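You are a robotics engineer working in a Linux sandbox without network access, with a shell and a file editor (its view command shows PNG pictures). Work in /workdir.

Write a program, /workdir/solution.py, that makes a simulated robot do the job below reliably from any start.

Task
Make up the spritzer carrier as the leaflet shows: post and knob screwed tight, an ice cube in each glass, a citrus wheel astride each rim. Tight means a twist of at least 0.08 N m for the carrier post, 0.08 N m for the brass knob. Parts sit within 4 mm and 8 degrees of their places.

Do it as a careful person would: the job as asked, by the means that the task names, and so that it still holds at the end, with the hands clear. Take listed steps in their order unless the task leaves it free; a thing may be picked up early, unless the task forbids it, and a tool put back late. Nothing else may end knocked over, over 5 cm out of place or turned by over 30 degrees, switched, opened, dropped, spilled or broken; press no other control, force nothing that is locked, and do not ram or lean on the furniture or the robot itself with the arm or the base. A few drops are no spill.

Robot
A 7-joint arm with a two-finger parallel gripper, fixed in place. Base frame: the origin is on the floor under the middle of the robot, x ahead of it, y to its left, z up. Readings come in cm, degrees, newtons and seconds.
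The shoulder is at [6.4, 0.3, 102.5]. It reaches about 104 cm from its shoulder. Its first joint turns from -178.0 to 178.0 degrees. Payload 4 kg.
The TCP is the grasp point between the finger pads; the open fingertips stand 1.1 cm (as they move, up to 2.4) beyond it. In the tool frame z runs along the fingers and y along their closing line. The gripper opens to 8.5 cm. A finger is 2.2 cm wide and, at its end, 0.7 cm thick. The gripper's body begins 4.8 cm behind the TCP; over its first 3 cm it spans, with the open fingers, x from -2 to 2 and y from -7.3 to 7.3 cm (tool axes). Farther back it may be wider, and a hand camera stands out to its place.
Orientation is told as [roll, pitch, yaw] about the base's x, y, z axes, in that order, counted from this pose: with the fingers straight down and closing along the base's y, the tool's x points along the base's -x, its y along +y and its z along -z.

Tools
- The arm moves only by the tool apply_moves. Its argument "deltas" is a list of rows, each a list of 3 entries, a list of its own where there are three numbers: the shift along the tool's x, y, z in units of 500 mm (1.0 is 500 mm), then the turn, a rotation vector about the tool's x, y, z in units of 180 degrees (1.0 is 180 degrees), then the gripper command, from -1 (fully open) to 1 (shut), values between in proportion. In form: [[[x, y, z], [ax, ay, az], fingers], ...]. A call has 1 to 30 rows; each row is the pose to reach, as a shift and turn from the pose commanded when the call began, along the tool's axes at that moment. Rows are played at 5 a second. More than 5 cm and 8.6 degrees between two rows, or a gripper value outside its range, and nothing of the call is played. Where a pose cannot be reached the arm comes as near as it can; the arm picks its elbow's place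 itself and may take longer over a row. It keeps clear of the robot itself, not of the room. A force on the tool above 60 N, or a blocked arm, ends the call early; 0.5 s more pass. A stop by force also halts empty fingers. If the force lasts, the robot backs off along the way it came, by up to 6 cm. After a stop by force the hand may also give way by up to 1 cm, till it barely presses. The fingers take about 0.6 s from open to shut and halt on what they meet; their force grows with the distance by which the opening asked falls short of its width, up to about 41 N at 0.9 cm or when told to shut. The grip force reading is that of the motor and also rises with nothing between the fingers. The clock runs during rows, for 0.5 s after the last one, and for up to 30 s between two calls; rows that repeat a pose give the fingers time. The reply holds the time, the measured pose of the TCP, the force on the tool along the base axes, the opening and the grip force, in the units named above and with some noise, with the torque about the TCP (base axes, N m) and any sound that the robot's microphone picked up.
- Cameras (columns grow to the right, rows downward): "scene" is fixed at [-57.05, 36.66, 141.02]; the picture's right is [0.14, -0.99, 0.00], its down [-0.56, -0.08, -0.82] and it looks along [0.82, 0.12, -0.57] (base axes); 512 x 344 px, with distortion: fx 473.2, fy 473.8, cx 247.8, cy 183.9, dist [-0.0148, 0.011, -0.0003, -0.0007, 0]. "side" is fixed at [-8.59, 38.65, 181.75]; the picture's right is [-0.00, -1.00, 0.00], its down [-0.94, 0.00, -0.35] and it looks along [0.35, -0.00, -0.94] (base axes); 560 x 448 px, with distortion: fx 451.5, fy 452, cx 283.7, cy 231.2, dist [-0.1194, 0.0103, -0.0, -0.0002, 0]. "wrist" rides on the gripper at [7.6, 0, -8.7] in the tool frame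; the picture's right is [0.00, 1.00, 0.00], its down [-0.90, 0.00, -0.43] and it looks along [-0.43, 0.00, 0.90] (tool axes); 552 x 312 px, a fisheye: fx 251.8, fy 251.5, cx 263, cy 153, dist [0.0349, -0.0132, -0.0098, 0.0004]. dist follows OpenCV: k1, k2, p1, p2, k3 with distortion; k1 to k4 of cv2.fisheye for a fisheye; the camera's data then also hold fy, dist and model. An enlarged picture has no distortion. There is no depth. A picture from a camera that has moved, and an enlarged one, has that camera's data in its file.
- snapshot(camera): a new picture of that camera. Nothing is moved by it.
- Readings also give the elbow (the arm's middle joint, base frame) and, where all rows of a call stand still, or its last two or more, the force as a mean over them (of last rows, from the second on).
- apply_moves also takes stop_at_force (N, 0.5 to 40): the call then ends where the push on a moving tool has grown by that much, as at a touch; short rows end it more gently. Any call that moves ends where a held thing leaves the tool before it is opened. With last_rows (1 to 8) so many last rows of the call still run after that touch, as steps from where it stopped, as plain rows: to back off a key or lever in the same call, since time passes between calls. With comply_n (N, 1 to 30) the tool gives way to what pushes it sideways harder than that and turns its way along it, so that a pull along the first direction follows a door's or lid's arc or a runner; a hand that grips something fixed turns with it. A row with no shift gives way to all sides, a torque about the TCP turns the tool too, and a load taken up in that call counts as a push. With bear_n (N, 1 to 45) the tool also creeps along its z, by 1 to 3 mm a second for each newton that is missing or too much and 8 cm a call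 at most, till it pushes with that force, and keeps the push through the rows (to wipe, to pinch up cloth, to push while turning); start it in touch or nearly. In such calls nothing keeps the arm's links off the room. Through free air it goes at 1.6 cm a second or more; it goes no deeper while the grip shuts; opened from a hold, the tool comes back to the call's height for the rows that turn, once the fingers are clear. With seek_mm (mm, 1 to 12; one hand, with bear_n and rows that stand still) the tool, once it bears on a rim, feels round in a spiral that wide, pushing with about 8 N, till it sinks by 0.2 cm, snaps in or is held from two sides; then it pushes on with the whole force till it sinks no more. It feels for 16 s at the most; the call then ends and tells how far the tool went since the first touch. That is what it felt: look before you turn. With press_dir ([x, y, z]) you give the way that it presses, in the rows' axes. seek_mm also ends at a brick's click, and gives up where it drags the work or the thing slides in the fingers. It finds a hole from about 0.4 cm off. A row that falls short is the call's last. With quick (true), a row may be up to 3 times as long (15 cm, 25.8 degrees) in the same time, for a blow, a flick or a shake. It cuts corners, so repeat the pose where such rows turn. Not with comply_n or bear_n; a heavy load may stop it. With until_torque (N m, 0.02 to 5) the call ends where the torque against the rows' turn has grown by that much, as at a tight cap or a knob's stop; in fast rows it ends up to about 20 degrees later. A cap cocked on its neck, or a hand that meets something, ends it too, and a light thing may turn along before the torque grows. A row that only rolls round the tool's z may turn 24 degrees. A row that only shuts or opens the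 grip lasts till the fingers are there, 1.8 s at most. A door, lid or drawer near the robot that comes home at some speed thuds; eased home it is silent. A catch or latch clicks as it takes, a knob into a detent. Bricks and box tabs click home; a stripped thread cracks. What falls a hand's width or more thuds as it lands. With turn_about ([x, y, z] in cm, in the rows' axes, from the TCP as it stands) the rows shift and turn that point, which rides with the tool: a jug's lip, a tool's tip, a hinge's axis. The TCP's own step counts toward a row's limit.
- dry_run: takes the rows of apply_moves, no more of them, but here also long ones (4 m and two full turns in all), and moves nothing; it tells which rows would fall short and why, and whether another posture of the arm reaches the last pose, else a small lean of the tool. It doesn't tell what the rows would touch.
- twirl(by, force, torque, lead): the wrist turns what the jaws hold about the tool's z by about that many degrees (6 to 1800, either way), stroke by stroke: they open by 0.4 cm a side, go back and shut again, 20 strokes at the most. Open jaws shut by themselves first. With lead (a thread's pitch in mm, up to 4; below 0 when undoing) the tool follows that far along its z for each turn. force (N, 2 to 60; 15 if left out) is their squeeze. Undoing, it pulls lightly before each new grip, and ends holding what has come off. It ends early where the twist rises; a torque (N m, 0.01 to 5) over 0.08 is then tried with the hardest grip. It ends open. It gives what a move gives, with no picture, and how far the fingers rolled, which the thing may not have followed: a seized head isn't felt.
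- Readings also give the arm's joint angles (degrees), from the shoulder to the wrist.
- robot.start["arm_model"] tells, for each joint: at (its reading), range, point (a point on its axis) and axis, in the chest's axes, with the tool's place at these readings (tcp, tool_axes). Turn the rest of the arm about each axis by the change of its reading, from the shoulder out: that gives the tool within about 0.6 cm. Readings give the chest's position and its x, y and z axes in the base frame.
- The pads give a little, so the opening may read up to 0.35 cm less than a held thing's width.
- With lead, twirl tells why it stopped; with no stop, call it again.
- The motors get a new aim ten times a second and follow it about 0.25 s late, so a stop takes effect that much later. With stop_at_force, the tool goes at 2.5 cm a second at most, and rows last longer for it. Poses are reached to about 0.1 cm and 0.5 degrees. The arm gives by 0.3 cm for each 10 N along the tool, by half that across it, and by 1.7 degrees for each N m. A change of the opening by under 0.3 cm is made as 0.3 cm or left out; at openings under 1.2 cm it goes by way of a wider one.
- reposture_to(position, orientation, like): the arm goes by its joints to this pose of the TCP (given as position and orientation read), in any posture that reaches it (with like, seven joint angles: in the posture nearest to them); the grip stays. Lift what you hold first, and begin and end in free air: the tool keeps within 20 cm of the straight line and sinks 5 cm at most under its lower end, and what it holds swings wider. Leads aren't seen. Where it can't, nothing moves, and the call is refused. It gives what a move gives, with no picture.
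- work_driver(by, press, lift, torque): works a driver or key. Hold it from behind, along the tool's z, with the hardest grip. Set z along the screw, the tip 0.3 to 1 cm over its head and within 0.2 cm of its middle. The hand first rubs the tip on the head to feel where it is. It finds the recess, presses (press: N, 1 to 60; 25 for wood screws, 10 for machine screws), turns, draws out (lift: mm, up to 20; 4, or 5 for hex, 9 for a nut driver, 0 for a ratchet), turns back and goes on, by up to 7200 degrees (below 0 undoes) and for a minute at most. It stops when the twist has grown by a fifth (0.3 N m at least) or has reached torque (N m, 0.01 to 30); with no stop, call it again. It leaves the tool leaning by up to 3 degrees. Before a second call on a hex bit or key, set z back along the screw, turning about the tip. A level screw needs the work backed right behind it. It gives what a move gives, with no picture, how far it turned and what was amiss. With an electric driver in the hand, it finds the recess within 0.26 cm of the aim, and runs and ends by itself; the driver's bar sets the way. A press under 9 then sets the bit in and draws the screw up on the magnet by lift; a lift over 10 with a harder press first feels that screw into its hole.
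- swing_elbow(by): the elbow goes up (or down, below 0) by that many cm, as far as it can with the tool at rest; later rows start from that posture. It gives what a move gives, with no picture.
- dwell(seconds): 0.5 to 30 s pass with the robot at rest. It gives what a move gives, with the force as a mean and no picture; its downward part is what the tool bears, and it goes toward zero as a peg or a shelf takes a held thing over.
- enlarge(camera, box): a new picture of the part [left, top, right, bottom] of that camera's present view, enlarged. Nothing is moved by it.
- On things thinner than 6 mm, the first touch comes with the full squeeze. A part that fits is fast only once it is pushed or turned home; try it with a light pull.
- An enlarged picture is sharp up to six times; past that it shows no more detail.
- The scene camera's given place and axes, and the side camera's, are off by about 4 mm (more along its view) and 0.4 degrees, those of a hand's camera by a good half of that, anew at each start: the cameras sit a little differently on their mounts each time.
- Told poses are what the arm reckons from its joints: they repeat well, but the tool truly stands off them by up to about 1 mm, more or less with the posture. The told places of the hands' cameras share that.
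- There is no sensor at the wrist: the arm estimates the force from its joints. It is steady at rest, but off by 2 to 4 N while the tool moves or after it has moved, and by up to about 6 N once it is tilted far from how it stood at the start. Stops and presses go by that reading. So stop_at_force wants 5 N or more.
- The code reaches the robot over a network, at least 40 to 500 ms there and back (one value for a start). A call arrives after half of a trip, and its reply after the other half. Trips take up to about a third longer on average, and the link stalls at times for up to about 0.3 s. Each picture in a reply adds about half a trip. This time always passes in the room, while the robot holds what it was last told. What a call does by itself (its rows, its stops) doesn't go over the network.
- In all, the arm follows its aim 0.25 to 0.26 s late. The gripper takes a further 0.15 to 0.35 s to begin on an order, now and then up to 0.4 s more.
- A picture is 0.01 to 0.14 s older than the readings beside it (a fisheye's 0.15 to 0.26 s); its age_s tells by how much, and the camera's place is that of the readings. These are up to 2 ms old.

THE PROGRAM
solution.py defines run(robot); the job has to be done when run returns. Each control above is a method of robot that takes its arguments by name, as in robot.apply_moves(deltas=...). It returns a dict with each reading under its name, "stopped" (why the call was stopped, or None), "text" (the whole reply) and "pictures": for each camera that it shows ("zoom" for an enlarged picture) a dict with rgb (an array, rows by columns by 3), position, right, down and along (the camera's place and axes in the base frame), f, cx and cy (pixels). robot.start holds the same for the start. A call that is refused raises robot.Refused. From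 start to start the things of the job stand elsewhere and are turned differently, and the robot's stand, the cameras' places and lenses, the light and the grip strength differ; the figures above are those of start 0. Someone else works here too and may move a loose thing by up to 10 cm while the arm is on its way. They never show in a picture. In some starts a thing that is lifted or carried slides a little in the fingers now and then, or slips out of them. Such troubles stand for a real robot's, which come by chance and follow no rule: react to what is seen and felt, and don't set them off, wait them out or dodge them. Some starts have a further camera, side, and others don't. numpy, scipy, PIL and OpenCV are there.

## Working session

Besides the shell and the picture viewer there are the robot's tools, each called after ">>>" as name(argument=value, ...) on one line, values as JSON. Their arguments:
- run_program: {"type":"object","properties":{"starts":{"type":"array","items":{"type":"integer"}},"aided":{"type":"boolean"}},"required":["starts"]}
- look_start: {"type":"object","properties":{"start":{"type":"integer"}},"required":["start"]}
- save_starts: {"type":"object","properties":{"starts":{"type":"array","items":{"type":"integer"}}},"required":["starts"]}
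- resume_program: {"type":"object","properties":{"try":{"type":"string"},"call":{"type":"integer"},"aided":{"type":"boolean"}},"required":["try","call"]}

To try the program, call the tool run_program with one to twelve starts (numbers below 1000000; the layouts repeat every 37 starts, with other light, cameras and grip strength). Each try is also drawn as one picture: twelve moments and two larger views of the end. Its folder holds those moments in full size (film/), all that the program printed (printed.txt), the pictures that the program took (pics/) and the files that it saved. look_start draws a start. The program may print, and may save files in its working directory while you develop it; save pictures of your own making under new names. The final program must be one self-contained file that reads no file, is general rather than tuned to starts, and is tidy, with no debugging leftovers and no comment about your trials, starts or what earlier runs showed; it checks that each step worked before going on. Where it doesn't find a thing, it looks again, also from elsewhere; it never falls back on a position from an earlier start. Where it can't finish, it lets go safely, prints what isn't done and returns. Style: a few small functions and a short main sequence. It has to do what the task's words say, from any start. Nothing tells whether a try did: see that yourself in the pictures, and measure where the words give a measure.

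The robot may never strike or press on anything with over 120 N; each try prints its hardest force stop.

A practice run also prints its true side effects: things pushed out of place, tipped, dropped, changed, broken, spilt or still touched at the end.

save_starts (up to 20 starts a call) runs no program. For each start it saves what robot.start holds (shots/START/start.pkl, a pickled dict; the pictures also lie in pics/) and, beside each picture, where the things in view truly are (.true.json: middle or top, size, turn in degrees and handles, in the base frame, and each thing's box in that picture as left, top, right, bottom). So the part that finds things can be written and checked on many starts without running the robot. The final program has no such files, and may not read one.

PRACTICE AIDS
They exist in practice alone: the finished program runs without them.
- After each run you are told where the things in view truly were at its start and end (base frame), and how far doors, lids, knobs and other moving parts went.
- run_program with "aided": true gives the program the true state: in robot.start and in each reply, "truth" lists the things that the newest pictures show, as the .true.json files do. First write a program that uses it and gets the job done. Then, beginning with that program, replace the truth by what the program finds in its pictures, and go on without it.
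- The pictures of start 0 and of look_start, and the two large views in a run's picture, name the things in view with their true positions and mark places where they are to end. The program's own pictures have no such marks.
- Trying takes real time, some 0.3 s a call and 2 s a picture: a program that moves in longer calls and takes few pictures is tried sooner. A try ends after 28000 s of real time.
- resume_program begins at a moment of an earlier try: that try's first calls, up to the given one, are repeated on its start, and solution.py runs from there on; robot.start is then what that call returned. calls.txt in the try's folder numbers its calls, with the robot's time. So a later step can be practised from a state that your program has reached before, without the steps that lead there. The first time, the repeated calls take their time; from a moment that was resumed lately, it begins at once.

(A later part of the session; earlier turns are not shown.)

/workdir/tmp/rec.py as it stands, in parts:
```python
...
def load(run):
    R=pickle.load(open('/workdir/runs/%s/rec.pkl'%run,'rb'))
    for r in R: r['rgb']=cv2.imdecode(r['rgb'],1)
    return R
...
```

```bash
cd /workdir && cat src/d_plan.py src/e_arm.py
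```

```text
# ---------------------------------------------------------------- reach and clearance

class Kinematics:
    """The arm in its elbow-up posture."""
    LOW = np.array([-100, 0, -1, 16, -150, 18, -162])
    HIGH = np.array([110, 120, 1, 140, 150, 113, 162])

    def __init__(self, start):
        points = np.array(start["arm_model"]["point"])
        self.shoulder = np.array(start["chest position"]) + [points[0, 0], points[0, 1], points[1, 2]]
        self.upper, self.fore = norm(points[3] - points[1]), norm(points[5] - points[3])
        self.hand = norm(start["arm_model"]["tcp"] - points[5])

    def wrist(self, pose):
        return pose[:3, 3] - self.hand * pose[:3, 2] - self.shoulder

    def joints(self, pose):
        wrist = self.wrist(pose)
        span = np.clip(norm(wrist), 15, self.upper + self.fore - 1e-3)
        q1, q2 = bearing(wrist), angle_between(wrist, UP) - corner(self.upper, span, self.fore)
        q4 = 180 - corner(self.upper, self.fore, span)
        m = (turn("z", q1) @ turn("y", q2 + q4)).T[:3, :3] @ pose[:3, :3]
        return np.array([q1, q2, 0, q4, -bearing(m[:, 2]), angle_between(m[:, 2], UP), -bearing([m[2, 0], -m[2, 1]])])

    def forearm(self, q):
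        return (shift(*self.shoulder) @ turn("z", q[0]) @ turn("y", q[1]) @ shift(z=self.upper)
                @ turn("y", q[3]) @ shift(z=self.fore))

    def pose(self, q):
        return self.forearm(q) @ turn("z", -q[4]) @ turn("y", q[5]) @ turn("z", 180 - q[6]) @ shift(z=self.hand)

    def strain(self, pose):
        """Zero for an easy posture, more near a joint's limit, infinite beyond it."""
        q = self.joints(pose)
        room = np.delete(np.minimum(q - self.LOW, self.HIGH - q), 2)
        return np.inf if room.min() < 0 else (np.maximum(1 - room / [10, 12, 8, 20, 8, 25], 0) ** 2).sum()

    def lifted(self, pose, height):
        """The pose raised, and drawn in toward the robot as far as the arm's length demands."""
        pose = raised(pose, height)
        wrist = self.wrist(pose)
        reach = np.sqrt(max((self.upper + self.fore - 1.0) ** 2 - wrist[2] ** 2, 0))
        return shift(*(min(reach - norm(wrist[:2]), 0) * heading(bearing(wrist)))) @ pose

    def column(self, pose, height):
        """The pose and those above it, a row apart; the hand leans away where a joint is at its end."""
        above = [self.lifted(pose, h) for h in np.linspace(0, height, max(int(height / 2.5 + 1.9), 1))[1:]]
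        low, high = np.minimum(self.LOW, self.joints(pose)), np.maximum(self.HIGH, self.joints(pose))
        return [pose] + [self.pose(np.clip(self.joints(p), low, high)) for p in above]

    def between(self, start, goal):
        """Poses from start to goal along a straight line in the joints, each a row apart."""
        a, b = self.joints(start), self.joints(goal)
        fine = [self.pose(a + (b - a) * t) for t in np.linspace(0, 1, 9)]
        steps = abs(np.array([difference(p, q) for p, q in zip(fine, fine[1:])]))
        count = int(8 * max(norm(steps[:, :3], axis=1).max() / 4, norm(steps[:, 3:], axis=1).max() / 7)) + 1
        return [self.pose(a + (b - a) * k / count) for k in range(1, count)] + [goal]


@cache
def hand_boxes(gap):
    """The hand's half at y > 0 as boxes (x, y and z ranges) in the tool frame."""
    y, z = gap / 2, finger_tip(gap)
    link = np.linspace((y + 3.1, z - 4.6), (6.1 + 0.08 * gap, -5.8 - 0.28 * gap), 4)
    return np.array([[(-1.1, 1.1), (y, y + 0.7), (z - 3.8, z)],
                     [(-0.8, 0.8), (y, y + 1.3), (z - 3.8, z - 0.7)],
                     [(-2.0, 2.0), (y, y + 2.0), (-8.3, z - 3.7)],
                     *([(-1.4, 1.4), (y, out), (low - 1.4, low)] for out, low in link),
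                     [(-2.0, 2.0), (-4.0, 4.0), (-10.0, -6.0)],
                     [(-5.6, -3.3), (-1.8, 1.8), (-12.0, -8.2)],
                     [(3.5, 9.8), (-1.6, 1.6), (-12.3, -8.3)],
                     [(3.5, 7.7), (-4.6, 4.6), (-17.5, -13.5)]])


def box_distance(points, boxes):
    beyond = abs(points[:, None] - boxes.mean(axis=2)) - np.ptp(boxes, axis=2) / 2
    return (norm(np.maximum(beyond, 0), axis=2) + np.minimum(beyond.max(axis=2), 0)).min(initial=np.inf)


def rod_distance(points, radius, low, high):
    beyond = np.c_[np.hypot(points[:, 0], points[:, 1]) - radius, np.maximum(low - points[:, 2], points[:, 2] - high)]
    return (norm(np.maximum(beyond, 0), axis=1) + np.minimum(beyond.max(axis=1), 0)).min(initial=np.inf)


def skin(parts, spacing):
    """Points spread over the surface of a shape."""
    points = []
    for part in parts:
        for triangle in part[ConvexHull(part).simplices]:
            n = int(norm(triangle - np.roll(triangle, 1, axis=0), axis=1).max() / spacing) + 1
            points.append(np.array([(i, j, n - i - j) for i in range(n + 1) for j in range(n + 1 - i)]) / n @ triangle)
    points = np.vstack(points)
    return points[np.unique(np.round(points / spacing), axis=0, return_index=True)[1]]


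SKINS = {kind: skin(parts, {"leaflet": 2.0, "carrier": 1.2, "dish": 1.2}.get(kind, 0.7))
         for kind, parts in SHAPES.items()}


class Space:
    """What stands on the table, as the arm has to keep clear of it."""

    def __init__(self, kinematics, things):
        self.arm = kinematics
        self.points = np.vstack([apply(thing.pose, SKINS[thing.kind]) for thing in things])
        self.tree = KDTree(self.points)

    def clearance(self, pose, gap, load=None):
        """The least distance of hand, forearm and load (points in the tool frame) from the things."""
        points = apply(inv(pose), self.points)
        tall = self.points[self.points[:, 2] > TABLE + 12]
        least = min(rod_distance(points, 3.75, -14, -8.3), rod_distance(points, 4.7, -self.arm.hand - 5, -14),
                    rod_distance(apply(inv(self.arm.forearm(self.arm.joints(pose))), tall), 6.5, -self.arm.fore, 5))
        points = points[norm(points - [0, 0, -4], axis=1) < 21]
        if load is not None:
            least = min(least, self.tree.query(apply(pose, load), distance_upper_bound=4)[0].min() - 0.5)
        points[:, 1] = abs(points[:, 1])
        return min(least, box_distance(points, hand_boxes(gap)))

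    def cost(self, poses, gap, load=None):
        """How ill the hand fits at these poses, of which the first is the lowest; infinite where it doesn't."""
        strain = max(self.arm.strain(pose) for pose in poses)
        if strain == np.inf or lowest(poses[0], gap) < TABLE + 0.15:
            return np.inf
        least = min(self.clearance(pose, gap, load if k > 1 else None) for k, pose in enumerate(poses))
        return np.inf if least < 0.25 else strain + 2 * max(1 / least - 0.4, 0)

    def route(self, start, goal, gap, load=None):
        """The poses that lead up and over the things, and those that lead down again. A load is carried low."""
        routes = []
        for level in (10.5, 13, 16.5) * (load is not None) + (21.5, 26, 31):
            up, down = (self.arm.column(pose, TABLE + level - lowest(pose, gap, load)) for pose in (start, goal))
            over = self.arm.between(up[-1], down[-1])
            room = min(min(self.clearance(pose, gap, load), lowest(pose, gap, load) - TABLE - 7) for pose in over)
            routes.append((room, up[1:] + over, down[-2::-1]))
            if room > 2.5:
                break
        room, over, down = max(routes, key=lambda route: route[0])
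        if room < 0.8:
            raise Trouble("no clear way for the arm")
        return over, down


def lowest(pose, gap, load=None):
    corners = np.vstack([box(*ranges) for ranges in hand_boxes(gap)])
    points = [corners, corners * [1, -1, 1], rings((4.7, -14), (4.7, -36), n=12)] + ([] if load is None else [load])
    return apply(pose, np.vstack(points))[:, 2].min()


# ---------------------------------------------------------------- grasps

class Grasp(namedtuple("Grasp", "height bite width loose lean cost final twist roll", defaults=(0, 0, True, 0, 0))):
    """A way to hold a thing: where on its axis, how far the finger tips reach past that, its width there,
    the opening that frees it, the fingers' lean against its axis, their twist about it and their own roll.
    Only a final grasp puts a thing into its place; the others set it up or bring it within reach."""

    @property
    def tool(self):
        """The tool's pose in the thing's frame."""
        axes = hand(self.twist, self.lean) @ turn("z", self.roll)
        return shift(z=self.height) @ axes @ shift(z=self.bite - finger_tip(self.width))


def leaning(height, bite, width, loose, leans, **more):
    return [Grasp(height, bite, width, loose, lean, min(abs(lean) / 12, 3), **more) for lean in leans]


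def across_flat_wheel(lean):
    """The fingers span the wheel, with their lower corners just off the table and a little past the hub."""
    sin, cos = abs(np.sin(np.radians(lean))), np.cos(np.radians(lean))
    bite = (0.2 - 1.1 * cos) / sin
    return Grasp(bite * cos - 0.8 * sin, bite, 4.76, 5.8, lean, 3, False, 90)


FROM_ABOVE = {"post": Grasp(11.0, 1.7, 2.54, 4.6), "knob": Grasp(2.2, 1.2, 3.74, 5.6)}
GRASPS = {
    "post": [Grasp(height, bite, width, width + 1.1, lean * sign, cost, final=sign < 0)
             for height, bite, width, cost, leans in ((6.5, 0.5, 1.76, 0, (50, 60, 42, 70, 80, 90)),
                                                      (10.8, 0.5, 2.54, 1, (50, 70, 90)), (4.2, 0.5, 1.76, 1, (70, 90)),
                                                      (6.5, 0.25, 1.76, 2, (90,)))
             for lean in leans for sign in (1, -1)] + [FROM_ABOVE["post"]]
            + [Grasp(height, 0.4, width, width + 0.8, lean, 5, False)
               for height, width in ((0.7, 2.96), (3.2, 1.76), (11.6, 2.54)) for lean in (90, 70, -70)],
    "knob": [FROM_ABOVE["knob"]] + leaning(2.2, 0.7, 3.74, 4.8, (10, 20, 30, 40, 55, 70, -40, -55, -70), final=False)
            + [Grasp(1.65, 0.3, 3.3, 4.2, 90, 6, False, roll=roll) for roll in (90, -90)]
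            + [Grasp(0.3, 0.3, 2.36, 3.2, lean, 5, False) for lean in (90, -90)],
    "glass": leaning(6.7, 1.7, 5.8, 7.6, (0, 5, 10, 20, 30, 40))
             + leaning(5.8, 1.0, 5.8, 7.0, (55, 70, 88, -55, -70, -88), final=False),
    "cube": leaning(2.35, 0.45, 2.8, 4.2, (0, 5, -5, 10, -10, 16)),
    "wheel": leaning(1.6, 0.6, 0.8, 2.6, (0, 5, 10, -8, 16, -16, 22))
             + leaning(1.2, 0.5, 0.8, 2.6, (55, -55), final=False)
             + [across_flat_wheel(lean) for lean in (50, -50, 62, -62, 74, -74)]
             + [Grasp(0, 0.2, 4.76, 5.8, lean, 5, False, 90, roll) for lean in (90, -90) for roll in range(0, 360, 20)],
}
# A lean brings the camera over the held glass's mouth.
LOOKING_IN = [Grasp(6.7, 1.7, 5.8, 7.6, lean, cost) for lean, cost in ((15, 0), (20, 0.5), (10, 1), (5, 4), (0, 5))]
SYMMETRY = {"carrier": 90, "post": 10, "knob": 15, "glass": 5, "cube": 90, "wheel": 180}
STAND_OFF, DETOUR_COST, GOOD_ENOUGH = 9.0, 1.0, 4.0
Plan = namedtuple("Plan", "cost grasp source target")
NO_PLAN = Plan(np.inf, None, None, None)


def cheaper(*plans):
    return min(plans, key=lambda plan: plan.cost)


def best_spin(space, kind, pose, grasp, picking=False):
    """Of the thing's turns about its axis that make no difference, the one that suits the grasp best."""
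    load = apply(inv(grasp.tool), SKINS[kind])
    best = np.inf, None
    for spin in range(0, 360, SYMMETRY[kind]):
        spun = pose @ turn("z", spin)
        tool = spun @ grasp.tool
        slant = (angle_between(tool[:3, 2], -UP) / 45) ** 2 + 3 * abs(tool[2, 1])
        if slant + space.arm.strain(tool) < best[0]:
            poses = [tool] + [space.arm.lifted(tool, h) for h in (3, 7, 12, 18)]
            cost = space.cost(poses, grasp.loose, load)
            if picking and slant + cost < best[0]:
                cost = max(cost, space.cost([tool @ shift(z=-d) for d in (2, 5, STAND_OFF)], grasp.loose))
            best = min(best, (slant + cost, spun), key=lambda item: item[0])
    return best


def free_spots(space, kind, area, rest, yaws):
    """Resting poses inside the area's outline that leave room round the thing, handiest first."""
    grid = level_grid(area.mean(axis=0), 50, 0.0, 2.0).reshape(-1, 3)
    grid = grid[outside(area, grid) < -3]
    plan_view, spots = KDTree(space.points[:, :2]), []
    for point in grid:
        outward = point - space.arm.shoulder
        for yaw in yaws:
            pose = shift(*point[:2], TABLE) @ turn("z", bearing(-outward) + yaw) @ rest
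            room = plan_view.query(apply(pose, SKINS[kind][::5])[:, :2])[0].min()
            if room > 1.5:
                spots.append((min(room, 7) - abs(norm(outward[:2]) - 56) / 5 - abs(wrap(yaw)) / 120, pose))
    chosen = []
    for _, pose in sorted(spots, key=lambda spot: -spot[0]):
        if not any(norm(pose[:3, 3] - other[:3, 3]) < 5 and near(pose, other, 5, 25) for other in chosen):
            chosen.append(pose)
            yield pose


def rank_grasps(space, kind, pose, grasps, picking=False):
    """The grasps that fit a thing at this pose, as (cost, grasp, its pose for that grasp), cheapest first."""
    ranked = [(cost + grasp.cost, grasp, spun) for grasp in grasps
              for cost, spun in [best_spin(space, kind, pose, grasp, picking)] if cost < np.inf]
    return sorted(ranked, key=lambda item: item[0])


def plan_leg(space, kind, picks, target):
    """The cheapest of the ranked picks that also puts the thing down at the target."""
    best = NO_PLAN
    for cost, grasp, source in picks:
        if cost < best.cost:
            more, spun = best_spin(space, kind, target, grasp)
            best = cheaper(best, Plan(cost + more, grasp, source, spun))
    return best


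def plan_move(space, kind, source, target, area):
    """The next leg of a thing's way to the target: straight there, or to a spot where it is taken anew."""
    picks = rank_grasps(space, kind, source, GRASPS[kind], picking=True)
    best = plan_leg(space, kind, [pick for pick in picks if pick[1].final], target)
    if not picks or best.cost < (np.inf if kind in ("cube", "wheel") else GOOD_ENOUGH):
        return best
    places = rank_grasps(space, kind, target, [grasp for grasp in GRASPS[kind] if grasp.final])[:5]
    yaws = (0, 35, -35, 70, -70) if kind in ("post", "wheel") else (0,)
    for spot in islice(free_spots(space, kind, area, ON_TABLE[kind][0].rest, yaws), 40 if places else 0):
        rest = DETOUR_COST + min(cost + best_spin(space, kind, spot, grasp, True)[0] for cost, grasp, _ in places)
        if rest + picks[0][0] < best.cost:
            first = plan_leg(space, kind, picks[:5], spot)
            best = cheaper(best, first._replace(cost=first.cost + rest))
        if best.cost < DETOUR_COST + places[0][0] + picks[0][0] + 2:
            break
    return best


def plan_shift(space, kind, source, area, rest, suits):
    """A plan that lays a thing down, resting as it does now, at a free spot that suits."""
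    picks = rank_grasps(space, kind, source, GRASPS[kind], picking=True)[:5]
    yaws = range(0, 360, 45) if rest[2, 2] < 0.9 else (0,)
    for spot in islice(free_spots(space, kind, area, rest, yaws), 24 if picks else 0):
        plan = plan_leg(space, kind, picks, spot)
        if plan.grasp and suits(spot):
            return plan
    return NO_PLAN


def plan_handling(space, glass, grasps, motion):
    """The cheapest grasp on a standing glass that leaves room for a motion, which maps the tool's pose to a path."""
    best = NO_PLAN
    for grasp, spin in product(grasps, range(0, 360, 5)):
        spun = glass @ turn("z", spin)
        tool = spun @ grasp.tool
        if grasp.cost + space.cost([tool], grasp.loose) < best.cost:
            path = [tool, *motion(tool)]
            path += [space.arm.lifted(pose, height) for pose in (tool, path[-1]) for height in (3, 8)]
            best = cheaper(best, Plan(grasp.cost + space.cost(path, grasp.loose), grasp, spun, spun))
    return best


# ---------------------------------------------------------------- the arm

OPEN, DOWNWARD = 8.5, np.diag([-1.0, 1.0, -1.0])
WIDE_VIEW = (0.21, 0.0, 0.74, 0.8)
FELL_SHORT = "the arm fell short"


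class Arm(Kinematics):
    """Moves the tool and takes pictures. The load is the skin of what it holds, in the tool frame."""

    def __init__(self, robot):
        super().__init__(robot.start)
        self.robot, self.gap, self.load = robot, OPEN, None
        self.note(robot.start)
        self.lens = robot.start["pictures"]["wrist"]
        self.camera = inv(self.at) @ camera_pose(self.lens)

    def note(self, reply, aim=None):
        """Keep the measured pose, and the commanded one that the next rows count from."""
        self.reply, self.at = reply, shift(*reply["position"])
        self.at[:3, :3] = Rotation.from_euler("xyz", reply["orientation"], degrees=True).as_matrix() @ DOWNWARD
        reached = aim is not None and not reply.get("stopped") and near(aim, self.at, 0.3, 1.0)
        self.aim = aim @ nudge(0.3 * difference(aim, self.at)) if reached else self.at

    def play(self, poses, stride=4.5, **options):
        """Run through the poses in rows of at most the stride; returns why the motion was stopped, or None."""
        poses = [row for a, b in zip([self.aim] + poses, poses) for row in straight(a, b, stride)]
        for first in range(0, len(poses), 30):
            part = poses[first:first + 30]
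            steps = [difference(self.aim, pose) for pose in part]
            fingers = float(np.clip(1 - 2 * self.gap / OPEN, -1, 1))
            rows = [[(step[:3] / 50).tolist(), (step[3:] / 180).tolist(), fingers] for step in steps]
            self.note(self.robot.apply_moves(deltas=rows, **options), part[-1])
            if "left the tool" in (self.reply["stopped"] or ""):
                raise Trouble("the thing has slipped from the fingers")
            if self.reply["stopped"] or not near(self.at, part[-1], 2.0, 5.0):
                return self.reply["stopped"] or FELL_SHORT

    def follow(self, poses, stride=4.5):
        """Move through free air and make sure of arriving."""
        stopped = self.play(poses + poses[-1:], stride)
        if stopped or not near(self.at, poses[-1], 0.35, 1.5):
            raise Trouble(stopped or FELL_SHORT)

    def move(self, goal, stride=3.0):
        self.follow([goal], stride)

    def feel(self, goal, stride=0.5):
        """Move toward the goal till something is touched; returns how far short of it the tool stands."""
        for _ in range(3):
            before = self.at
            if not self.play([goal], stride, stop_at_force=6) or near(before, self.at, 0.3, 5):
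                break
        return norm(self.at[:3, 3] - goal[:3, 3])

    def seek(self):
        """Press down and feel round for a hole."""
        self.play([self.aim] * 3, bear_n=8, seek_mm=6, press_dir=(-self.aim[2, :3]).tolist())

    def reposture(self, goal):
        """Go to the goal by the joints, ending in the elbow-up posture."""
        if self.at[2, 3] < TABLE + 21:
            raise Trouble("the hand is too low to swing round")
        angles = Rotation.from_matrix(goal[:3, :3] @ DOWNWARD).as_euler("xyz", degrees=True)
        self.note(self.robot.reposture_to(position=goal[:3, 3].tolist(), orientation=angles.tolist(),
                                          like=self.joints(goal).tolist()), goal)

    def raise_elbow(self):
        """Undo the elbow's drift to the side, with the tool at rest."""
        if abs(self.reply["joint angles"][2]) > 40:
            self.note(self.robot.swing_elbow(by=30), self.aim)

    def cross(self, goal, space):
        """Go up and over the things till above the goal; returns the poses that lead down to it."""
        for _ in range(3):
            over, down = space.route(self.aim, goal, self.gap, self.load)
            stopped = self.play(over + over[-1:])
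            if stopped not in (None, FELL_SHORT):
                break
            self.raise_elbow()
            if not stopped:
                return down
        raise Trouble(stopped)

    def travel(self, goal, space):
        if near(self.aim, goal, 3, 8):
            self.move(goal, 1.0)
        elif down := self.cross(goal, space):
            self.follow(down)

    def twirl(self):
        """Screw the thing between the fingers on by two turns; tells whether it has become tight."""
        self.note(self.robot.twirl(by=720, force=30, torque=0.2, lead=1.25))
        self.gap = self.reply["finger_gap"]
        return "rose to the torque" in (self.reply["stopped"] or "")

    def grip(self, gap):
        self.gap = gap
        self.play([self.aim] * 5)

    def pinch(self, gap):
        """Shut the fingers on a thing, and go on shutting if they rebound from their first touch."""
        try:
            self.grip(gap)
        except Trouble:
            self.grip(gap)

    def picture(self, points=None):
        """An enlarged picture round the points, or a wide one of all that the fingers leave in view."""
        size = np.array(self.lens["rgb"].shape[1::-1])
        low, high = size * WIDE_VIEW[:2], size * WIDE_VIEW[2:]
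        if points is not None:
            rays = apply(inv(self.at @ self.camera), points)
            aside = norm(rays[:, :2], axis=1, keepdims=True) + 1e-9
            pixels = self.lens["f"] * np.arctan2(aside, rays[:, 2:]) * rays[:, :2] / aside
            middle = (pixels.min(axis=0) + pixels.max(axis=0)) / 2 + [self.lens["cx"], self.lens["cy"]]
            half = np.clip(np.ptp(pixels, axis=0).max() / 2 + 10, 40, size[1] / 2 - 6)
            middle = np.clip(middle, half, size - half)
            low, high = middle - half, middle + half
        picture = self.robot.enlarge(camera="wrist", box=[int(v) for v in (*low, *high)])["pictures"]["zoom"]
        return dict(picture, fingers=[apply(self.at, part) for part in finger_shape(self.reply["finger_gap"])])
```

```bash
cd /workdir && cat src/f_scene.py; cat tmp/exp5.py; cat tmp/dev.py
```

```text
# ---------------------------------------------------------------- what is where

class Thing:
    def __init__(self, kind, pose, look=None):
        self.kind, self.pose, self.look, self.flavour = kind, pose, look, None

    @property
    def parts(self):
        return [apply(self.pose, part) for part in SHAPES[self.kind]]

    @property
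    def points(self):
        return np.vstack(self.parts)

    @property
    def middle(self):
        return self.points.mean(axis=0)

    @property
    def surround(self):
        """Points round the thing that a picture of it should take in."""
        return np.vstack([self.points, self.middle + rings((np.ptp(self.points[:, :2], axis=0).max() / 2 + 2.5, 0))])

    def is_still_there(self, views, within):
        """Fit the pose to new views; tells whether the thing is seen, and within that distance of where it was."""
        before = self.middle
        pivot = shift(*before) @ turn("z", bearing((self.pose @ inv(self.look.rest))[:, 0]))
        self.pose, share = fit(self.look.outlines, views, self.pose, self.look.play, max(self.look.blur, 0.6), pivot)
        return share > FAIR and norm(self.middle - before) < within


class Place:
    """Where the leaflet puts a thing, in the carrier's frame, and from over which pocket it is seen.
    It is filled once the thing is there, and done once that is tight or sits true."""

    def __init__(self, kind, offset, pocket=0, flavour=None):
        self.kind, self.offset, self.pocket, self.flavour = kind, offset, pocket, flavour
        self.name = f"{flavour or ''} {kind}".strip()
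        self.filled, self.done, self.seen, self.corrections = False, False, None, 0


def leaflet_places():
    """Limes go on one diagonal and lemons on the other, each pointing to its corner of the carrier."""
    places = [Place("post", shift(z=DECK)), Place("knob", shift(z=DECK + POST_HEIGHT))]
    for k, pocket in enumerate(POCKETS):
        glass = shift(*pocket, POCKET_FLOOR)
        astride = turn("z", bearing(pocket)) @ shift(RIM_RADIUS, 0, GLASS_HEIGHT - WHEEL_SLOT)
        places += [Place("glass", glass, k), Place("cube", glass @ shift(z=GLASS_FLOOR), k),
                   Place("wheel", glass @ astride, k, ("lime", "lemon")[k % 2])]
    return places


STUDS = {"post": rings((0.36, DECK), (0.36, DECK + CARRIER_STUD)),
         "knob": rings((0.36, DECK + POST_HEIGHT), (0.36, DECK + POST_HEIGHT + POST_STUD))}
PLAY_IN_PLACE = {"post": (0.05, 0.05, 0.5, 0, 0, 0), "knob": (0.05, 0.05, 0.5, 0, 0, 0),
                 "glass": (0.3, 0.3, 0.1, 0, 0, 0), "cube": (0.5, 0.5, 0, 0, 0, 15), "wheel": (0.3, 0.3, 0.1, 0, 0, 5)}
# The ways in which a glass may lean with its foot caught in the pocket.
COCKED = [turn("z", yaw) @ shift(-1.0, 0, 2.85 * np.sin(np.radians(tilt))) @ turn("y", tilt)
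          for tilt in (14, 21, 29, 36, 44) for yaw in range(0, 360, 15)]
SUPPORTS = {"cube": "dish", "wheel": "rack"}
SURVEY = [(0, 37, 4), (-30, 40, 2), (-30, 62, 20), (-8, 62, 20), (14, 62, 20), (36, 62, 20), (30, 40, 2)]
WIDER_SURVEY = [(48, 52, 10), (24, 66, 25), (3, 52, 10), (-20, 66, 25), (-45, 52, 10), (-14, 34, 0), (14, 34, 0)]
SURVEY_HEIGHT = TABLE + 36
TRUE_ENOUGH = 0.27


class Scene:
    """Finds the things with the hand's camera and keeps track of them."""

    def __init__(self, arm):
        self.arm, self.cast, self.mount, self.first_sights = arm, None, None, {}
        self.carrier, self.leaflet, self.area, self.loose, self.supports = None, None, None, [], []
        self.places, self.begun = leaflet_places(), set()
        overview = arm.robot.start["pictures"]["scene"]
        position, along = np.array(overview["position"]), np.array(overview["along"])
        self.azimuth = bearing(position + along * (TABLE - position[2]) / along[2] - arm.shoulder)

    def ahead(self, distance, aside=0.0, height=TABLE):
        return np.r_[self.arm.shoulder[:2], height] + distance * heading(self.azimuth + aside)

    def target(self, place):
        return self.carrier.pose @ place.offset

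    def seat(self, place):
        """The place of the glass that goes with this cube or wheel."""
        return next(other for other in self.places if (other.kind, other.pocket) == ("glass", place.pocket))

    def undone(self):
        return [place for place in self.places if not place.done]

    def placed(self):
        return [Thing(place.kind, self.target(place)) for place in self.places if place.filled]

    def space(self, ignore=lambda thing: False):
        things = [self.carrier, self.leaflet] + self.supports + self.loose + self.placed()
        return Space(self.arm, [thing for thing in things if not ignore(thing)])

    def view(self, picture, screens=()):
        mount = np.eye(4) if self.mount is None else self.mount
        return View(picture, self.cast, mount, picture["fingers"] + list(screens))

    def look(self, points=None, screens=()):
        return self.view(self.arm.picture(points), screens)

    def tour(self, stations, points=None):
        """Pictures from above the table, each station as (turn aside, distance, lean)."""
        arm, pictures = self.arm, []
        for aside, distance, lean in stations:
            pose = shift(*self.ahead(distance, aside, SURVEY_HEIGHT)) @ hand(self.azimuth + aside, lean)
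            if not pictures:
                if self.carrier:
                    with suppress(Trouble):
                        arm.travel(pose, self.space())
                with suppress(arm.robot.Refused):
                    arm.reposture(pose)
            arm.follow(arm.between(arm.aim, pose))
            pictures.append(arm.picture(points))
        return pictures

    def survey(self):
        """Look over the whole table, and again from elsewhere if something is missing."""
        pictures, ready = [], False
        for stations in (SURVEY, WIDER_SURVEY):
            for station, picture in zip(stations, self.tour(stations)):
                pictures.append(dict(picture, earlier=self.first_sights.setdefault(station, picture["rgb"])))
            self.cast = colour_cast(pictures) if self.cast is None else self.cast
            ready = ready or self.find_carrier(pictures)
            if ready and self.find_parts(pictures):
                return
        if not ready:
            raise Trouble("the carrier or its leaflet was not found")

    def find_carrier(self, pictures):
        if self.mount is not None:
            self.track_carrier(pictures, radius=25)
            self.inspect(self.places)
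            return True
        views = [self.view(picture) for picture in pictures]
        facing = LOOKS["leaflet"]._replace(yaws=self.azimuth - 90 + np.arange(-32, 33, 2))
        found = (search(LOOKS["carrier"], views, self.ahead(52), 45, 3)[:1]
                 + search(facing, views, self.ahead(72), 28, 8)[:1])
        poses = [pose for pose, share in found if share > LIKELY]
        if len(poses) == 2:
            self.carrier, self.leaflet = map(Thing, ("carrier", "leaflet"), poses)
            self.calibrate(views)
        return self.mount is not None

    def track_carrier(self, pictures, screens=(), radius=3, slack=0.0):
        """Follow the carrier if it has shifted or turned by more than the slack, keeping its pockets' identity."""
        look, before = LOOKS["carrier"], self.carrier.pose

        def refit(pose):
            pose = closest_spin("carrier", pose, before)
            hidden = [apply(pose @ inv(before), part) for thing in self.placed() for part in thing.parts]
            return fit(look.outlines, [self.view(p, [*screens, *hidden]) for p in pictures], pose, FLAT, 0.8)

        found = [refit(before)]
        if found[0][1] < 0.7:
            rough = look._replace(outlines=look.outlines[:1], signs=look.signs[:1])
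            views = [self.view(picture, screens) for picture in pictures]
            found += [refit(pose) for pose, _ in search(rough, views, before[:, 3], radius, 2)]
        pose, share = best_first(found)[0]
        if share < (LIKELY if near(before, pose, 0.5, 2) else FAIR):
            raise Trouble("the carrier is no longer where it was")
        if not near(before, pose, slack, 4 * slack):
            self.carrier.pose = pose

    def picture_over(self, pocket):
        """A picture of the carrier with the camera straight above one of its pockets."""
        arm, spot = self.arm, apply(self.carrier.pose, np.r_[POCKETS[pocket], 33])
        ahead = bearing(spot - arm.shoulder)
        side = ahead + np.clip(wrap(bearing(spot - self.carrier.middle) - ahead), -135, 135)
        arm.gap = OPEN
        arm.travel(arm.lifted(shift(*spot) @ hand(side, 12) @ shift(*-arm.camera[:3, 3]), 0), self.space())
        return arm.picture(self.carrier.points)

    def pictures_over(self, pockets):
        ahead = bearing(self.carrier.middle - self.arm.shoulder) - bearing(self.carrier.pose[:, 0])
        return {k: self.picture_over(k) for k in sorted(pockets, key=lambda k: wrap(bearing(POCKETS[k]) - ahead))}

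    def inspect(self, places):
        """See from above which of these places hold their things, as far as the job has come."""
        places = [place for place in places if place.kind in self.begun]
        pictures = self.pictures_over({place.pocket for place in places})
        if pictures:
            self.track_carrier(pictures.values())
        for place in places:
            self.judge(place, self.view(pictures[place.pocket]))

    def judge(self, place, view):
        """Note whether the place is filled, and whether the thing sits well within 4 mm and 8 degrees of it."""
        target, outlines = self.target(place), OUTLINES[place.kind]
        if place.kind == "post":
            outlines = [Outline(SHAPES["post"][-1:], "yellow", 0.6)]
        starts = [shift(z=0.4 * (place.kind in STUDS))]
        if place.kind == "cube":
            ice = find_ice(view, target)
            starts = [] if ice is None else [ice @ turn("z", yaw) for yaw in (0, 30, -30)]
        fits = [fit(outlines, [view], target @ start, PLAY_IN_PLACE[place.kind], 0.7) for start in starts]
        if place.kind == "glass" and fits[0][1] < SURE:
            fits += [fit(outlines, [view], target @ start, (0.3, 0.3, 0.2, 4, 4, 0), 0.9) for start in COCKED]
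        pose, share = best_first(fits + [(target, 0.0)])[0]
        place.seen = closest_spin(place.kind, pose, target)
        if place.kind in STUDS:
            place.filled = place.done or share > LIKELY
        else:
            leeway = min(TRUE_ENOUGH + 0.015 * place.corrections, 0.34)
            place.filled = bool(fits) if place.kind == "cube" else share > SURE
            is_true = share > SURE and near(place.seen, target, leeway, 5.0)
            is_borne = pose[2, 2] > 0.99 if place.kind == "glass" else self.seat(place).done
            place.done = place.filled and is_borne and (place.done or is_true)

    def calibrate(self, views):
        """Look at the carrier from four sides, to fit both its pose and the camera's true mount."""
        close = [self.view(picture) for picture in self.pictures_over(range(4)).values()]
        self.carrier.pose, _ = fit(OUTLINES["carrier"], close + views, self.carrier.pose, FLAT + (0.25,) * 6, 0.8)
        self.mount = close[0].mount
        grid = apply(self.carrier.pose, level_grid((0, 0), 9, DECK, 0.2))
        along_y, along_x = np.gradient(ndimage.gaussian_filter(seen_from_above(close, "light", grid)[0], 2))
        if np.median(abs(along_x)) > np.median(abs(along_y)):
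            self.carrier.pose = self.carrier.pose @ turn("z", 90)

    def missing(self, kind):
        return (sum(place.kind == kind and not place.filled for place in self.places)
                - sum(thing.kind == kind for thing in self.loose))

    def find_parts(self, pictures):
        """Find the things that are still to be placed; tells whether all of them were seen."""
        views, kinds = [self.view(picture) for picture in pictures], ("post", "cube", "wheel", "knob", "glass")
        self.loose = [thing for thing in self.loose if thing.is_still_there(views, 0.4)
                      and all(norm(thing.middle - other.middle) > 1.5 for other in self.placed())]
        if not self.begun:
            for kind in kinds:
                for thing, share in self.candidates(kind, [LOOKS[kind]], views):
                    if self.missing(kind) > 0 and share > FAIR and self.is_free(thing):
                        self.adopt(thing, views)
            self.area = np.vstack([self.carrier.points, self.leaflet.points[:4], *(t.middle for t in self.loose)])
        for kind in ("post", "wheel", "knob", "glass", "cube"):
            if self.missing(kind) > 0:
                self.find_strays(kind, pictures)
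        return all(self.missing(kind) <= 0 for kind in kinds)

    def candidates(self, kind, looks, views, centre=None, radius=56):
        """What looks like a thing of this kind near the centre, or else anywhere between robot and leaflet."""
        aside = bearing(self.leaflet.pose[:3, 3] - self.arm.shoulder) - self.azimuth
        centre, count = (self.ahead(54, aside), 20) if centre is None else (centre, 2)
        return best_first((Thing(kind, pose, look), share) for look in looks
                          for pose, share in search(look, views, centre, radius, count))

    def is_free(self, thing):
        """Whether no known thing takes up this one's room; the carrier's deck may bear it."""
        on_deck = thing.points[:, 2].min() > TABLE + DECK - 0.6
        over_deck = abs(apply(inv(self.carrier.pose), thing.middle)[:2]).max() < 9.8
        others = Space(self.arm, [self.leaflet] + self.loose + self.placed()).points
        return on_deck == over_deck and norm((others - thing.middle)[:, :2], axis=1).min() > 1.2

    def adopt(self, thing, views):
        """Note a thing that was found, and the rack or dish under it."""
        if thing.kind in SUPPORTS and thing.look is LOOKS[thing.kind]:
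            self.supports.append(Thing(SUPPORTS[thing.kind], thing.pose))
        elif thing.kind == "wheel":
            thing.pose = find_slot(views, thing.pose)
        elif thing.kind == "glass" and thing.pose[2, 2] < 0.5:
            thing.pose = find_foot(views, thing.pose)
        if thing.kind == "wheel":
            flesh = apply(thing.pose, [[(-1.0, 0, 1.0), (0, 0, 1.5), (1.0, 0, 1.0)]])
            thing.flavour = "lime" if seen_from_above(views, "red", flesh)[0].mean() < -0.12 else "lemon"
        self.loose.append(thing)

    def find_strays(self, kind, pictures):
        """Seek things that were moved or have fallen, and make sure of each in close pictures from all sides."""
        looks = [LOOKS[kind]] * (kind in SUPPORTS) + ON_TABLE[kind]
        on_deck = [look._replace(rest=raised(look.rest, DECK), height=look.height + DECK) for look in ON_TABLE[kind]]
        known = [self.leaflet] + self.supports + self.loose + self.placed()
        screens = [part for thing in known if thing.kind != SUPPORTS.get(kind) for part in thing.parts]
        found = (self.candidates(kind, looks, [self.view(p, screens + self.carrier.parts) for p in pictures])
                 + self.candidates(kind, on_deck, [self.view(p, screens) for p in pictures], self.carrier.middle, 12))
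        found = (thing for thing, share in best_first(found)
                 if share > 0.2 and outside(self.area, thing.middle) < 15 and self.is_free(thing))
        for rough in islice(found, 4):
            views = [self.view(picture, screens) for picture in self.tour(SURVEY, rough.surround)]
            for thing, share in self.candidates(kind, looks + on_deck, views, rough.middle, 2.5)[:1]:
                if share > SURE and self.is_free(thing):
                    self.adopt(thing, views)
            if self.missing(kind) <= 0:
                return

    def sight(self, thing):
        """Measure a loose thing anew from where the hand is."""
        if not thing.is_still_there([self.look(thing.surround)], 0.8):
            raise Trouble(f"the {thing.kind} is no longer where it was")


def closest_spin(kind, pose, like):
    """The pose, turned about the thing's axis without making a difference, that is closest to another."""
    spin = bearing((inv(pose) @ like)[:, 0])
    return pose @ turn("z", spin if SYMMETRY[kind] < 90 else round(spin / SYMMETRY[kind]) * SYMMETRY[kind])
# experiment: let go of two random things in mid-carry
_cross5=Arm.cross; ST={}
def cross(s,goal,space):
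    if 'rng' not in ST:
        ST['rng']=np.random.default_rng(int(s.robot.start['pictures']['wrist']['rgb'].sum())); ST['n']=0
        ST['when']=set(ST['rng'].choice(14,2,replace=False).tolist())
    n=sum(p.filled for p in JOB.scene.places)
    if s.load is not None and n in ST['when'] and any(f.name=='line_up' for f in traceback.extract_stack()):
        ST['when'].discard(n)
        over,down=space.route(s.aim,goal,s.gap,s.load); poses=over+down
        poses=[row for a,b in zip([s.aim]+poses,poses) for row in straight(a,b,4.5)][:30]
        k=int(ST['rng'].integers(1,max(len(poses)-3,2))); part=poses[:k+3]
        steps=[difference(s.aim,p) for p in part]; wide=min(JOB.grasp.width+1.5,OPEN)
        rows=[[(st[:3]/50).tolist(),(st[3:]/180).tolist(),float(np.clip(1-2*(s.gap if i<k else wide)/OPEN,-1,1))] for i,st in enumerate(steps)]
        s.note(s.robot.apply_moves(deltas=rows),part[-1]); s.gap=wide; s.grip(wide)
        raise Trouble('DROP %s'%JOB.held.kind)
    return _cross5(s,goal,space)
Arm.cross=cross
# development wrapper: logs calls, fits and truth; appended after the program
import sys,pickle,time,traceback
np.set_printoptions(precision=2,suppress=True,linewidth=200,sign=' ')
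T0=time.time(); _run=run; REC=[]; DEPTH=[0]; LAST={}
def P(*a): print(' '*DEPTH[0]+' '.join(str(x) for x in a))
def fmt(p): return '(%.2f %.2f %.2f|%.1f t%.1f)'%(*p[:3,3],bearing(p[:,0]) if abs(p[2,2])>.7 else bearing(p[:,2]),angle_between(p[:3,2],UP))
KNOWN=('time','position','orientation','wrist_force','mean force','torque','finger_gap','grasp_force','joint angles','elbow','chest position','chest axes',"joints allow a turn about the tool's z of")
class Proxy:
    def __init__(s,r): s._r=r; s.start=r.start; s.Refused=r.Refused; s.n=0
    def __getattr__(s,name):
        f=getattr(s._r,name)
        def call(**kw):
            r=f(**kw); s.n+=1
            if name=='enlarge':
                LAST['truth']=r.get('truth'); P('#%d pic%d'%(s.n,len(REC)),kw['box'])
                z=dict(r['pictures']['zoom']); z['rgb']=cv2.imencode('.png',z['rgb'])[1]
                REC.append(dict(z,tool=JOB.arm.at,gap=JOB.arm.reply['finger_gap'],truth=r.get('truth'),where=[f.name for f in traceback.extract_stack()[:-1] if f.name not in('w','call')][-6:],
                    held=JOB.held and (JOB.held.kind,JOB.in_hand.copy(),tuple(JOB.grasp)),carrier=JOB.scene.carrier and JOB.scene.carrier.pose.copy(),mount=JOB.scene.mount,cast=JOB.scene.cast,filled=[p.filled for p in JOB.scene.places]))
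            else:
                extra=[l[:110] for l in r['text'].split('\n') if l.split(':')[0] not in KNOWN and l.strip()]
                P('#%d'%s.n,name[:7],len(kw.get('deltas',[])) or '',{k:v for k,v in kw.items() if k not in('deltas','position','orientation','like')} or '','t',r.get('time'),'r%d'%(time.time()-T0),r.get('position'),'F',r.get('wrist_force'),'gap',r.get('finger_gap'),r.get('grasp_force'),'q'+','.join('%d'%q for q in r.get('joint angles',[])),extra or '')
            return r
        return call
def logged(owner,name,before=None,after=None):
    f=getattr(owner,name) if owner else globals()[name]
    def w(*a,**k):
        if before: P(name,before(*a,**k))
        DEPTH[0]+=bool(before)
        try: r=f(*a,**k)
        except Trouble as e:
            if not getattr(e,'told',0): P('TROUBLE in',name,e); e.told=1
            raise
        finally: DEPTH[0]-=bool(before)
        if after and (t:=after(r,*a,**k)): P('->',name,t)
        return r
    setattr(owner,name,w) if owner else globals().__setitem__(name,w)
def true_of(kind,xyz):
    ts=[t for t in LAST.get('truth') or [] if kind in t['name'].split()[-1]]
    if not ts: return ''
    t=min(ts,key=lambda t:norm(np.array(t['centre'])-xyz)); return 'TRUE %s y%s t%s z%s'%(t['centre'],t['yaw'],t['tilt'],t['foot_top_z'])
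_search=search
def search(*a,**k):
    LAST['quiet']=1
    try: r=_search(*a,**k)
    finally: LAST['quiet']=0
    P('search',[k for k,l in OUTLINES.items() if l is a[0].outlines],a[0].height,' '.join('%.0f,%.0f:%.2f'%(*p[:2,3],q) for p,q in r[:8])); return r
logged(None,'fit',after=lambda r,o,v,p,*a,**k: None if LAST.get('quiet') or 1 else '%s q%.2f moved %s'%(fmt(r[0]),r[1],np.r_[r[0][:3,3]-p[:3,3],difference(p,r[0])[3:]]))
logged(Scene,'survey',lambda s:'',lambda r,s:'mount %s carrier %s '%(difference(np.eye(4),s.mount),fmt(s.carrier.pose))+' '.join((t.flavour or t.kind)+fmt(t.pose) for t in s.loose+[s.leaflet]))
logged(Scene,'find_strays',lambda s,k,p:k)
logged(Scene,'adopt',after=lambda r,s,t,v:s.area is not None and '%s %s %s %s'%(t.flavour or t.kind,t.middle,fmt(t.pose),true_of(t.kind,t.middle)))
logged(Scene,'sight',after=lambda r,s,t,*a:qs()[-5:]+'%s %s'%(t.middle,true_of(t.kind,t.middle)))
logged(Scene,'track_carrier',after=lambda r,s,*a,**k:qs()+fmt(s.carrier.pose)+true_of('carrier',s.carrier.middle))
logged(Scene,'judge',after=lambda r,s,p,v:'%s %s %s %s off %s %s'%(p.name,p.filled,p.done,qs(),difference(s.target(p),p.seen),true_of(p.kind,Thing(p.kind,s.target(p)).middle)))
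OFF={}
logged(Scene,'judge',after=lambda r,s,p,v:OFF.__setitem__((p.kind,p.pocket),difference(s.target(p),p.seen)))
logged(Job,'fill',lambda s,p:'==== %s %s'%(p.name,fmt(s.scene.target(p))))
logged(Job,'close_on',lambda s,t,p:'%s %s cost %.1f %s'%(t.kind,fmt(t.pose),p.cost,tuple(p.grasp or ())))
_fit=fit
def fit(*a,**k):
    r=_fit(*a,**k); LAST['q']=(LAST.get('q',[])+['%.2f'%r[1]])[-4:]; return r
def qs():
    q=LAST.pop('q',[]); return 'q'+','.join(q)+' '
logged(Job,'measure_held',after=lambda r,s,*a:qs()+'%s vs plan %s %s'%(Thing(s.held.kind,s.arm.at@s.in_hand).middle,difference(np.eye(4),s.in_hand@s.grasp.tool),true_of(s.held.kind,s.arm.at[:3,3])))
logged(Job,'lower',after=lambda r,s,p,sp:'%.2f'%((s.arm.at@s.in_hand)[2,3]-s.scene.target(p)[2,3]))
logged(None,'find_held_ice',after=lambda r,v,f,y:'tilt %.1f '%JOB.ice_tilt+('None' if r is None else str((r-f)[:2,3]))+' '+true_rel(f))
def true_rel(f):
    T=LAST.get('truth')
    if not T: return ''
    g,c=(min((t for t in T if t['name'].split()[-1]==k),key=lambda t:norm(np.array(t['centre'])-f[:3,3]),default=None) for k in('glass','cube'))
    return 'TRUE %s'%(np.array(c['centre'])-g['centre'])[:2] if g and c else 'TRUE ?'
logged(Arm,'seek',lambda s:'')
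for n in ('put','set_aside','screw','line_up','recover','make_room','turn_ice','centre_ice','reseat'):
    if hasattr(Job,n): logged(Job,n,lambda *a,**k:'')
_init=Job.__init__
def _i(s,r):
    global JOB; JOB=s; _init(s,r)
Job.__init__=_i
def run(robot):
    out=sys.stdout; sys.stdout=open('log.txt','w',buffering=1); t=time.time(); msg=''
    try: _run(Proxy(robot))
    except Exception: traceback.print_exc(file=sys.stdout); msg=traceback.format_exc().strip().split('\n')[-1]
    pickle.dump(REC,open('rec.pkl','wb')); print('real',time.time()-t); sys.stdout=out
    tr=[];cur=''
    for l in open('log.txt'):
        if '====' in l: cur=l.split('====')[1].split('(')[0].strip()
        if l.strip() in('turn_ice','centre_ice','reseat','seek','make_room'): tr.append(l.strip())
        if 'TROUBLE' in l: tr.append(cur+':'+l.strip()[11:60])
    print(sum(p.done for p in JOB.scene.places),'done',int(time.time()-t),'s',msg,tr,' '.join('%s %.2f/%.0f'%(k[0][0],norm(o[:2]),wrap(o[5],90)) for k,o in sorted(OFF.items()) if k[0] in('cube','wheel')))
```

```bash
cd /workdir && cat tmp/off.py tmp/rec.py tmp/sc.py | head -120; grep -n "TROUBLE\|Looking\|adopt\|close_on\|measure_held\|lower" runs/090_start231/log.txt | tail -40 | cut -c1-220
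```

```text
import sys; sys.path.insert(0,'/workdir/tmp')
import rec
exec(open('/workdir/final.py').read())
np.set_printoptions(precision=2,suppress=True,linewidth=200,sign=' ')
def mk(r,screens=()):
    r=dict(r,fingers=[apply(r['tool'],p) for p in finger_shape(r['gap'])])
    return View(r,r['cast'] if r['cast'] is not None else colour_cast([r]),r['mount'] if r['mount'] is not None else np.eye(4),r['fingers']+list(screens))
def true(r,kind,xyz):
    ts=[t for t in r['truth'] or [] if kind in t['name'].split()[-1]]
    return min(ts,key=lambda t:norm(np.array(t['centre'])-xyz)) if ts else None
def draw(r,v,outs,pose,col=(0,255,0),im=None):
    im=r['rgb'].copy() if im is None else im
    for o in outs:
        p,_=v.silhouette(o.parts,pose)
        if len(p):
            for u in v.project(apply(pose,p)): cv2.circle(im,(int(round(u[0]*4)),int(round(u[1]*4))),5,col,-1,cv2.LINE_AA,2)
    return im
def fmt(p): return '(%.2f %.2f %.2f|%.1f t%.1f)'%(*p[:3,3],bearing(p[:,0]) if abs(p[2,2])>.7 else bearing(p[:,2]),angle_between(p[:3,2],UP))
import pickle,sys,cv2,numpy as np
sys.path.insert(0,'/workdir')
def load(run):
    R=pickle.load(open('/workdir/runs/%s/rec.pkl'%run,'rb'))
    for r in R: r['rgb']=cv2.imdecode(r['rgb'],1)
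    return R
def sheet(ims,out,nc=3,size=420):
    t=[]
    for im in ims:
        s=size/max(im.shape[:2]); im=cv2.resize(im,None,fx=s,fy=s,interpolation=cv2.INTER_AREA); c=np.zeros((size,size,3),np.uint8); c[:im.shape[0],:im.shape[1]]=im; t.append(c)
    while len(t)%nc: t.append(np.zeros_like(t[0]))
    cv2.imwrite(out,np.vstack([np.hstack(t[i:i+nc]) for i in range(0,len(t),nc)])[...,::-1])
if __name__=='__main__':
    R=load(sys.argv[1])
    if len(sys.argv)==2:
        print(' '.join('%d:%s'%(i,r['where'][-3]+('/'+r['held'][0] if r['held'] else '')) for i,r in enumerate(R) if 'tour' not in r['where']))
    else:
        ii=[int(a) for a in sys.argv[2].split(',')]
        sheet([R[i]['rgb'] for i in ii],'/workdir/tmp/a.png',int(sys.argv[3]) if len(sys.argv)>3 else 3,int(sys.argv[4]) if len(sys.argv)>4 else 420)
# rebuild a scene from a log's survey line
exec(open('/workdir/tmp/off.py').read())
import re,pickle,time
def arm_for(start=0):
    return Kinematics(pickle.load(open('/workdir/shots/%d/start.pkl'%start,'rb')))
def scene_from(line):
    things=[]
    for k,x,y,z,yaw,t in re.findall(r'(\w+) ?\((-?[\d.]+) (-?[\d.]+) (-?[\d.]+)\|(-?[\d.]+) t([\d.]+)\)',line):
        x,y,z,yaw,t=map(float,(x,y,z,yaw,t)); k={'lime':'wheel','lemon':'wheel'}.get(k,k)
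        pose=shift(x,y,z)@turn('z',yaw)@turn('y',t)
        th=Thing(k,pose,LOOKS[k]); things.append(th)
        if k in SUPPORTS: things.append(Thing(SUPPORTS[k],pose))
    return things
def survey_lines(run): return [l for l in open('/workdir/runs/%s/log.txt'%run) if l.startswith('-> survey')]
800: close_on wheel (69.24 17.01 76.38|46.3 t0.0) cost 0.1 (1.6, 0.6, 0.8, 2.6, 0, 0.0, True, 0, 0)
815:   -> measure_held q0.85,0.85,0.85,0.53 [ 41.42  27.91  89.68] vs plan [ 0.05 -0.02 -0.08  0.13  0.03  0.07] 
819:  -> lower 3.12
825:   -> measure_held q0.85,0.85,0.84,0.71 [ 41.34  27.91  89.7 ] vs plan [ 0.1  -0.01 -0.13  0.14  0.13  0.09] 
829:  -> lower 3.20
835:   -> measure_held q0.85,0.85,0.85,0.72 [ 41.39  27.94  89.7 ] vs plan [ 0.13  0.01 -0.2   0.14  0.18  0.12] 
839:  -> lower 3.24
840:  TROUBLE in put the wheel does not go into its place
841:Looking again: the wheel does not go into its place.
848:  -> measure_held q0.81,0.81,0.83,0.81 [ 69.08  17.09  81.52] vs plan [ 0.11  0.04 -0.22  0.14  0.15  0.16] 
897: close_on wheel (69.04 16.99 76.38|42.7 t0.0) cost 0.1 (1.6, 0.6, 0.8, 2.6, 0, 0.0, True, 0, 0)
912:   -> measure_held q0.83,0.85,0.85,0.71 [ 41.28  27.86  89.76] vs plan [ 0.06 -0.   -0.17  0.02 -0.02 -0.18] 
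916:  -> lower 3.22
922:   -> measure_held q0.85,0.85,0.85,0.69 [ 41.36  27.97  89.65] vs plan [ 0.08  0.01 -0.22  0.03  0.02 -0.16] 
926:  -> lower 3.28
932:   -> measure_held q0.82,0.82,0.82,0.73 [ 41.29  27.86  89.56] vs plan [ 0.11  0.02 -0.21  0.03  0.06 -0.16] 
936:  -> lower 3.25
937:  TROUBLE in put the wheel does not go into its place
938:Looking again: the wheel does not go into its place.
945:  -> measure_held q0.82,0.81,0.81,0.81 [ 69.02  16.99  81.39] vs plan [ 0.07  0.04 -0.3   0.03  0.   -0.12] 
994: close_on wheel (69.03 16.89 76.38|42.8 t0.0) cost 0.1 (1.6, 0.6, 0.8, 2.6, 0, 0.0, True, 0, 0)
1009:   -> measure_held q0.87,0.87,0.87,0.60 [ 41.32  27.95  89.56] vs plan [ 0.05 -0.01 -0.07 -0.08  0.24  0.06] 
1013:  -> lower 3.10
1019:   -> measure_held q0.85,0.85,0.85,0.65 [ 41.27  27.87  89.74] vs plan [ 0.1  -0.02 -0.16 -0.07  0.34  0.05] 
1023:  -> lower 3.21
1029:   -> measure_held q0.85,0.85,0.84,0.70 [ 41.3   27.91  89.68] vs plan [ 0.12 -0.   -0.21 -0.06  0.38  0.06] 
1033:  -> lower 3.26
1034:  TROUBLE in put the wheel does not go into its place
1035:Looking again: the wheel does not go into its place.
1042:  -> measure_held q0.81,0.81,0.82,0.77 [ 68.99  16.99  81.37] vs plan [ 0.1   0.04 -0.22 -0.06  0.34  0.12] 
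1091: close_on wheel (69.03 16.89 76.38|44.3 t0.0) cost 0.1 (1.6, 0.6, 0.8, 2.6, 0, 0.0, True, 0, 0)
1106:   -> measure_held q0.85,0.85,0.85,0.71 [ 41.36  27.91  89.66] vs plan [ 0.06  0.   -0.13 -0.09  0.21  0.26] 
1110:  -> lower 3.19
1116:   -> measure_held q0.82,0.83,0.83,0.70 [ 41.29  27.88  89.66] vs plan [ 0.09  0.   -0.19 -0.08  0.25  0.26] 
1120:  -> lower 3.25
1126:   -> measure_held q0.83,0.85,0.85,0.71 [ 41.36  27.93  89.61] vs plan [ 0.11  0.01 -0.21 -0.07  0.29  0.26] 
1130:  -> lower 3.27
1131:  TROUBLE in put the wheel does not go into its place
1132:Looking again: the wheel does not go into its place.
1139:  -> measure_held q0.81,0.81,0.83,0.75 [ 68.94  16.85  81.43] vs plan [ 0.08  0.03 -0.26 -0.06  0.24  0.3 ] 
```

```bash
cd /workdir && grep -n "DROP\|adopt\|find_strays\|Looking" runs/090_start231/log.txt | head -20 | cut -c1-220; python3 - <<'E'
import sys; sys.path.insert(0,'/workdir/tmp')
import rec
R=rec.load('090_start231')
print(' '.join('%d:%s'%(i,'/'.join(r['where'][-4:-1])) for i,r in enumerate(R) if 'find_strays' in r['where'] or 'sight' in r['where']))
E
```

```text
320:   TROUBLE in line_up DROP cube
321:Looking again: DROP cube.
362: find_strays cube
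385:  -> adopt cube [ 55.45  20.67  75.9 ] (55.45 20.67 74.50|44.9 t0.0) 
626:   TROUBLE in line_up DROP wheel
627:Looking again: DROP wheel.
672: find_strays wheel
699:  -> adopt lemon [ 69.14  17.09  76.38] (69.14 17.09 76.38|41.3 t0.0) 
744:Looking again: the wheel does not go into its place.
841:Looking again: the wheel does not go into its place.
938:Looking again: the wheel does not go into its place.
1035:Looking again: the wheel does not go into its place.
1132:Looking again: the wheel does not go into its place.
11:close_on/sight/look 13:close_on/sight/look 18:close_on/sight/look 23:close_on/sight/look 27:close_on/sight/look 31:close_on/sight/look 35:close_on/sight/look 39:close_on/sight/look 43:close_on/sight/look 47:close_on/sight/look 59:find_parts/find_strays/tour 60:find_parts/find_strays/tour 61:find_parts/find_strays/tour 62:find_parts/find_strays/tour 63:find_parts/find_strays/tour 64:find_parts/find_strays/tour 65:find_parts/find_strays/tour 66:close_on/sight/look 70:close_on/sight/look 80:close_on/sight/look 82:close_on/sight/look 86:close_on/sight/look 90:close_on/sight/look 94:close_on/sight/look 98:close_on/sight/look 110:find_parts/find_strays/tour 111:find_parts/find_strays/tour 112:find_parts/find_strays/tour 113:find_parts/find_strays/tour 114:find_parts/find_strays/tour 115:find_parts/find_strays/tour 116:find_parts/find_strays/tour 117:close_on/sight/look 136:close_on/sight/look 155:close_on/sight/look 174:close_on/sight/look 193:close_on/sight/look
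```

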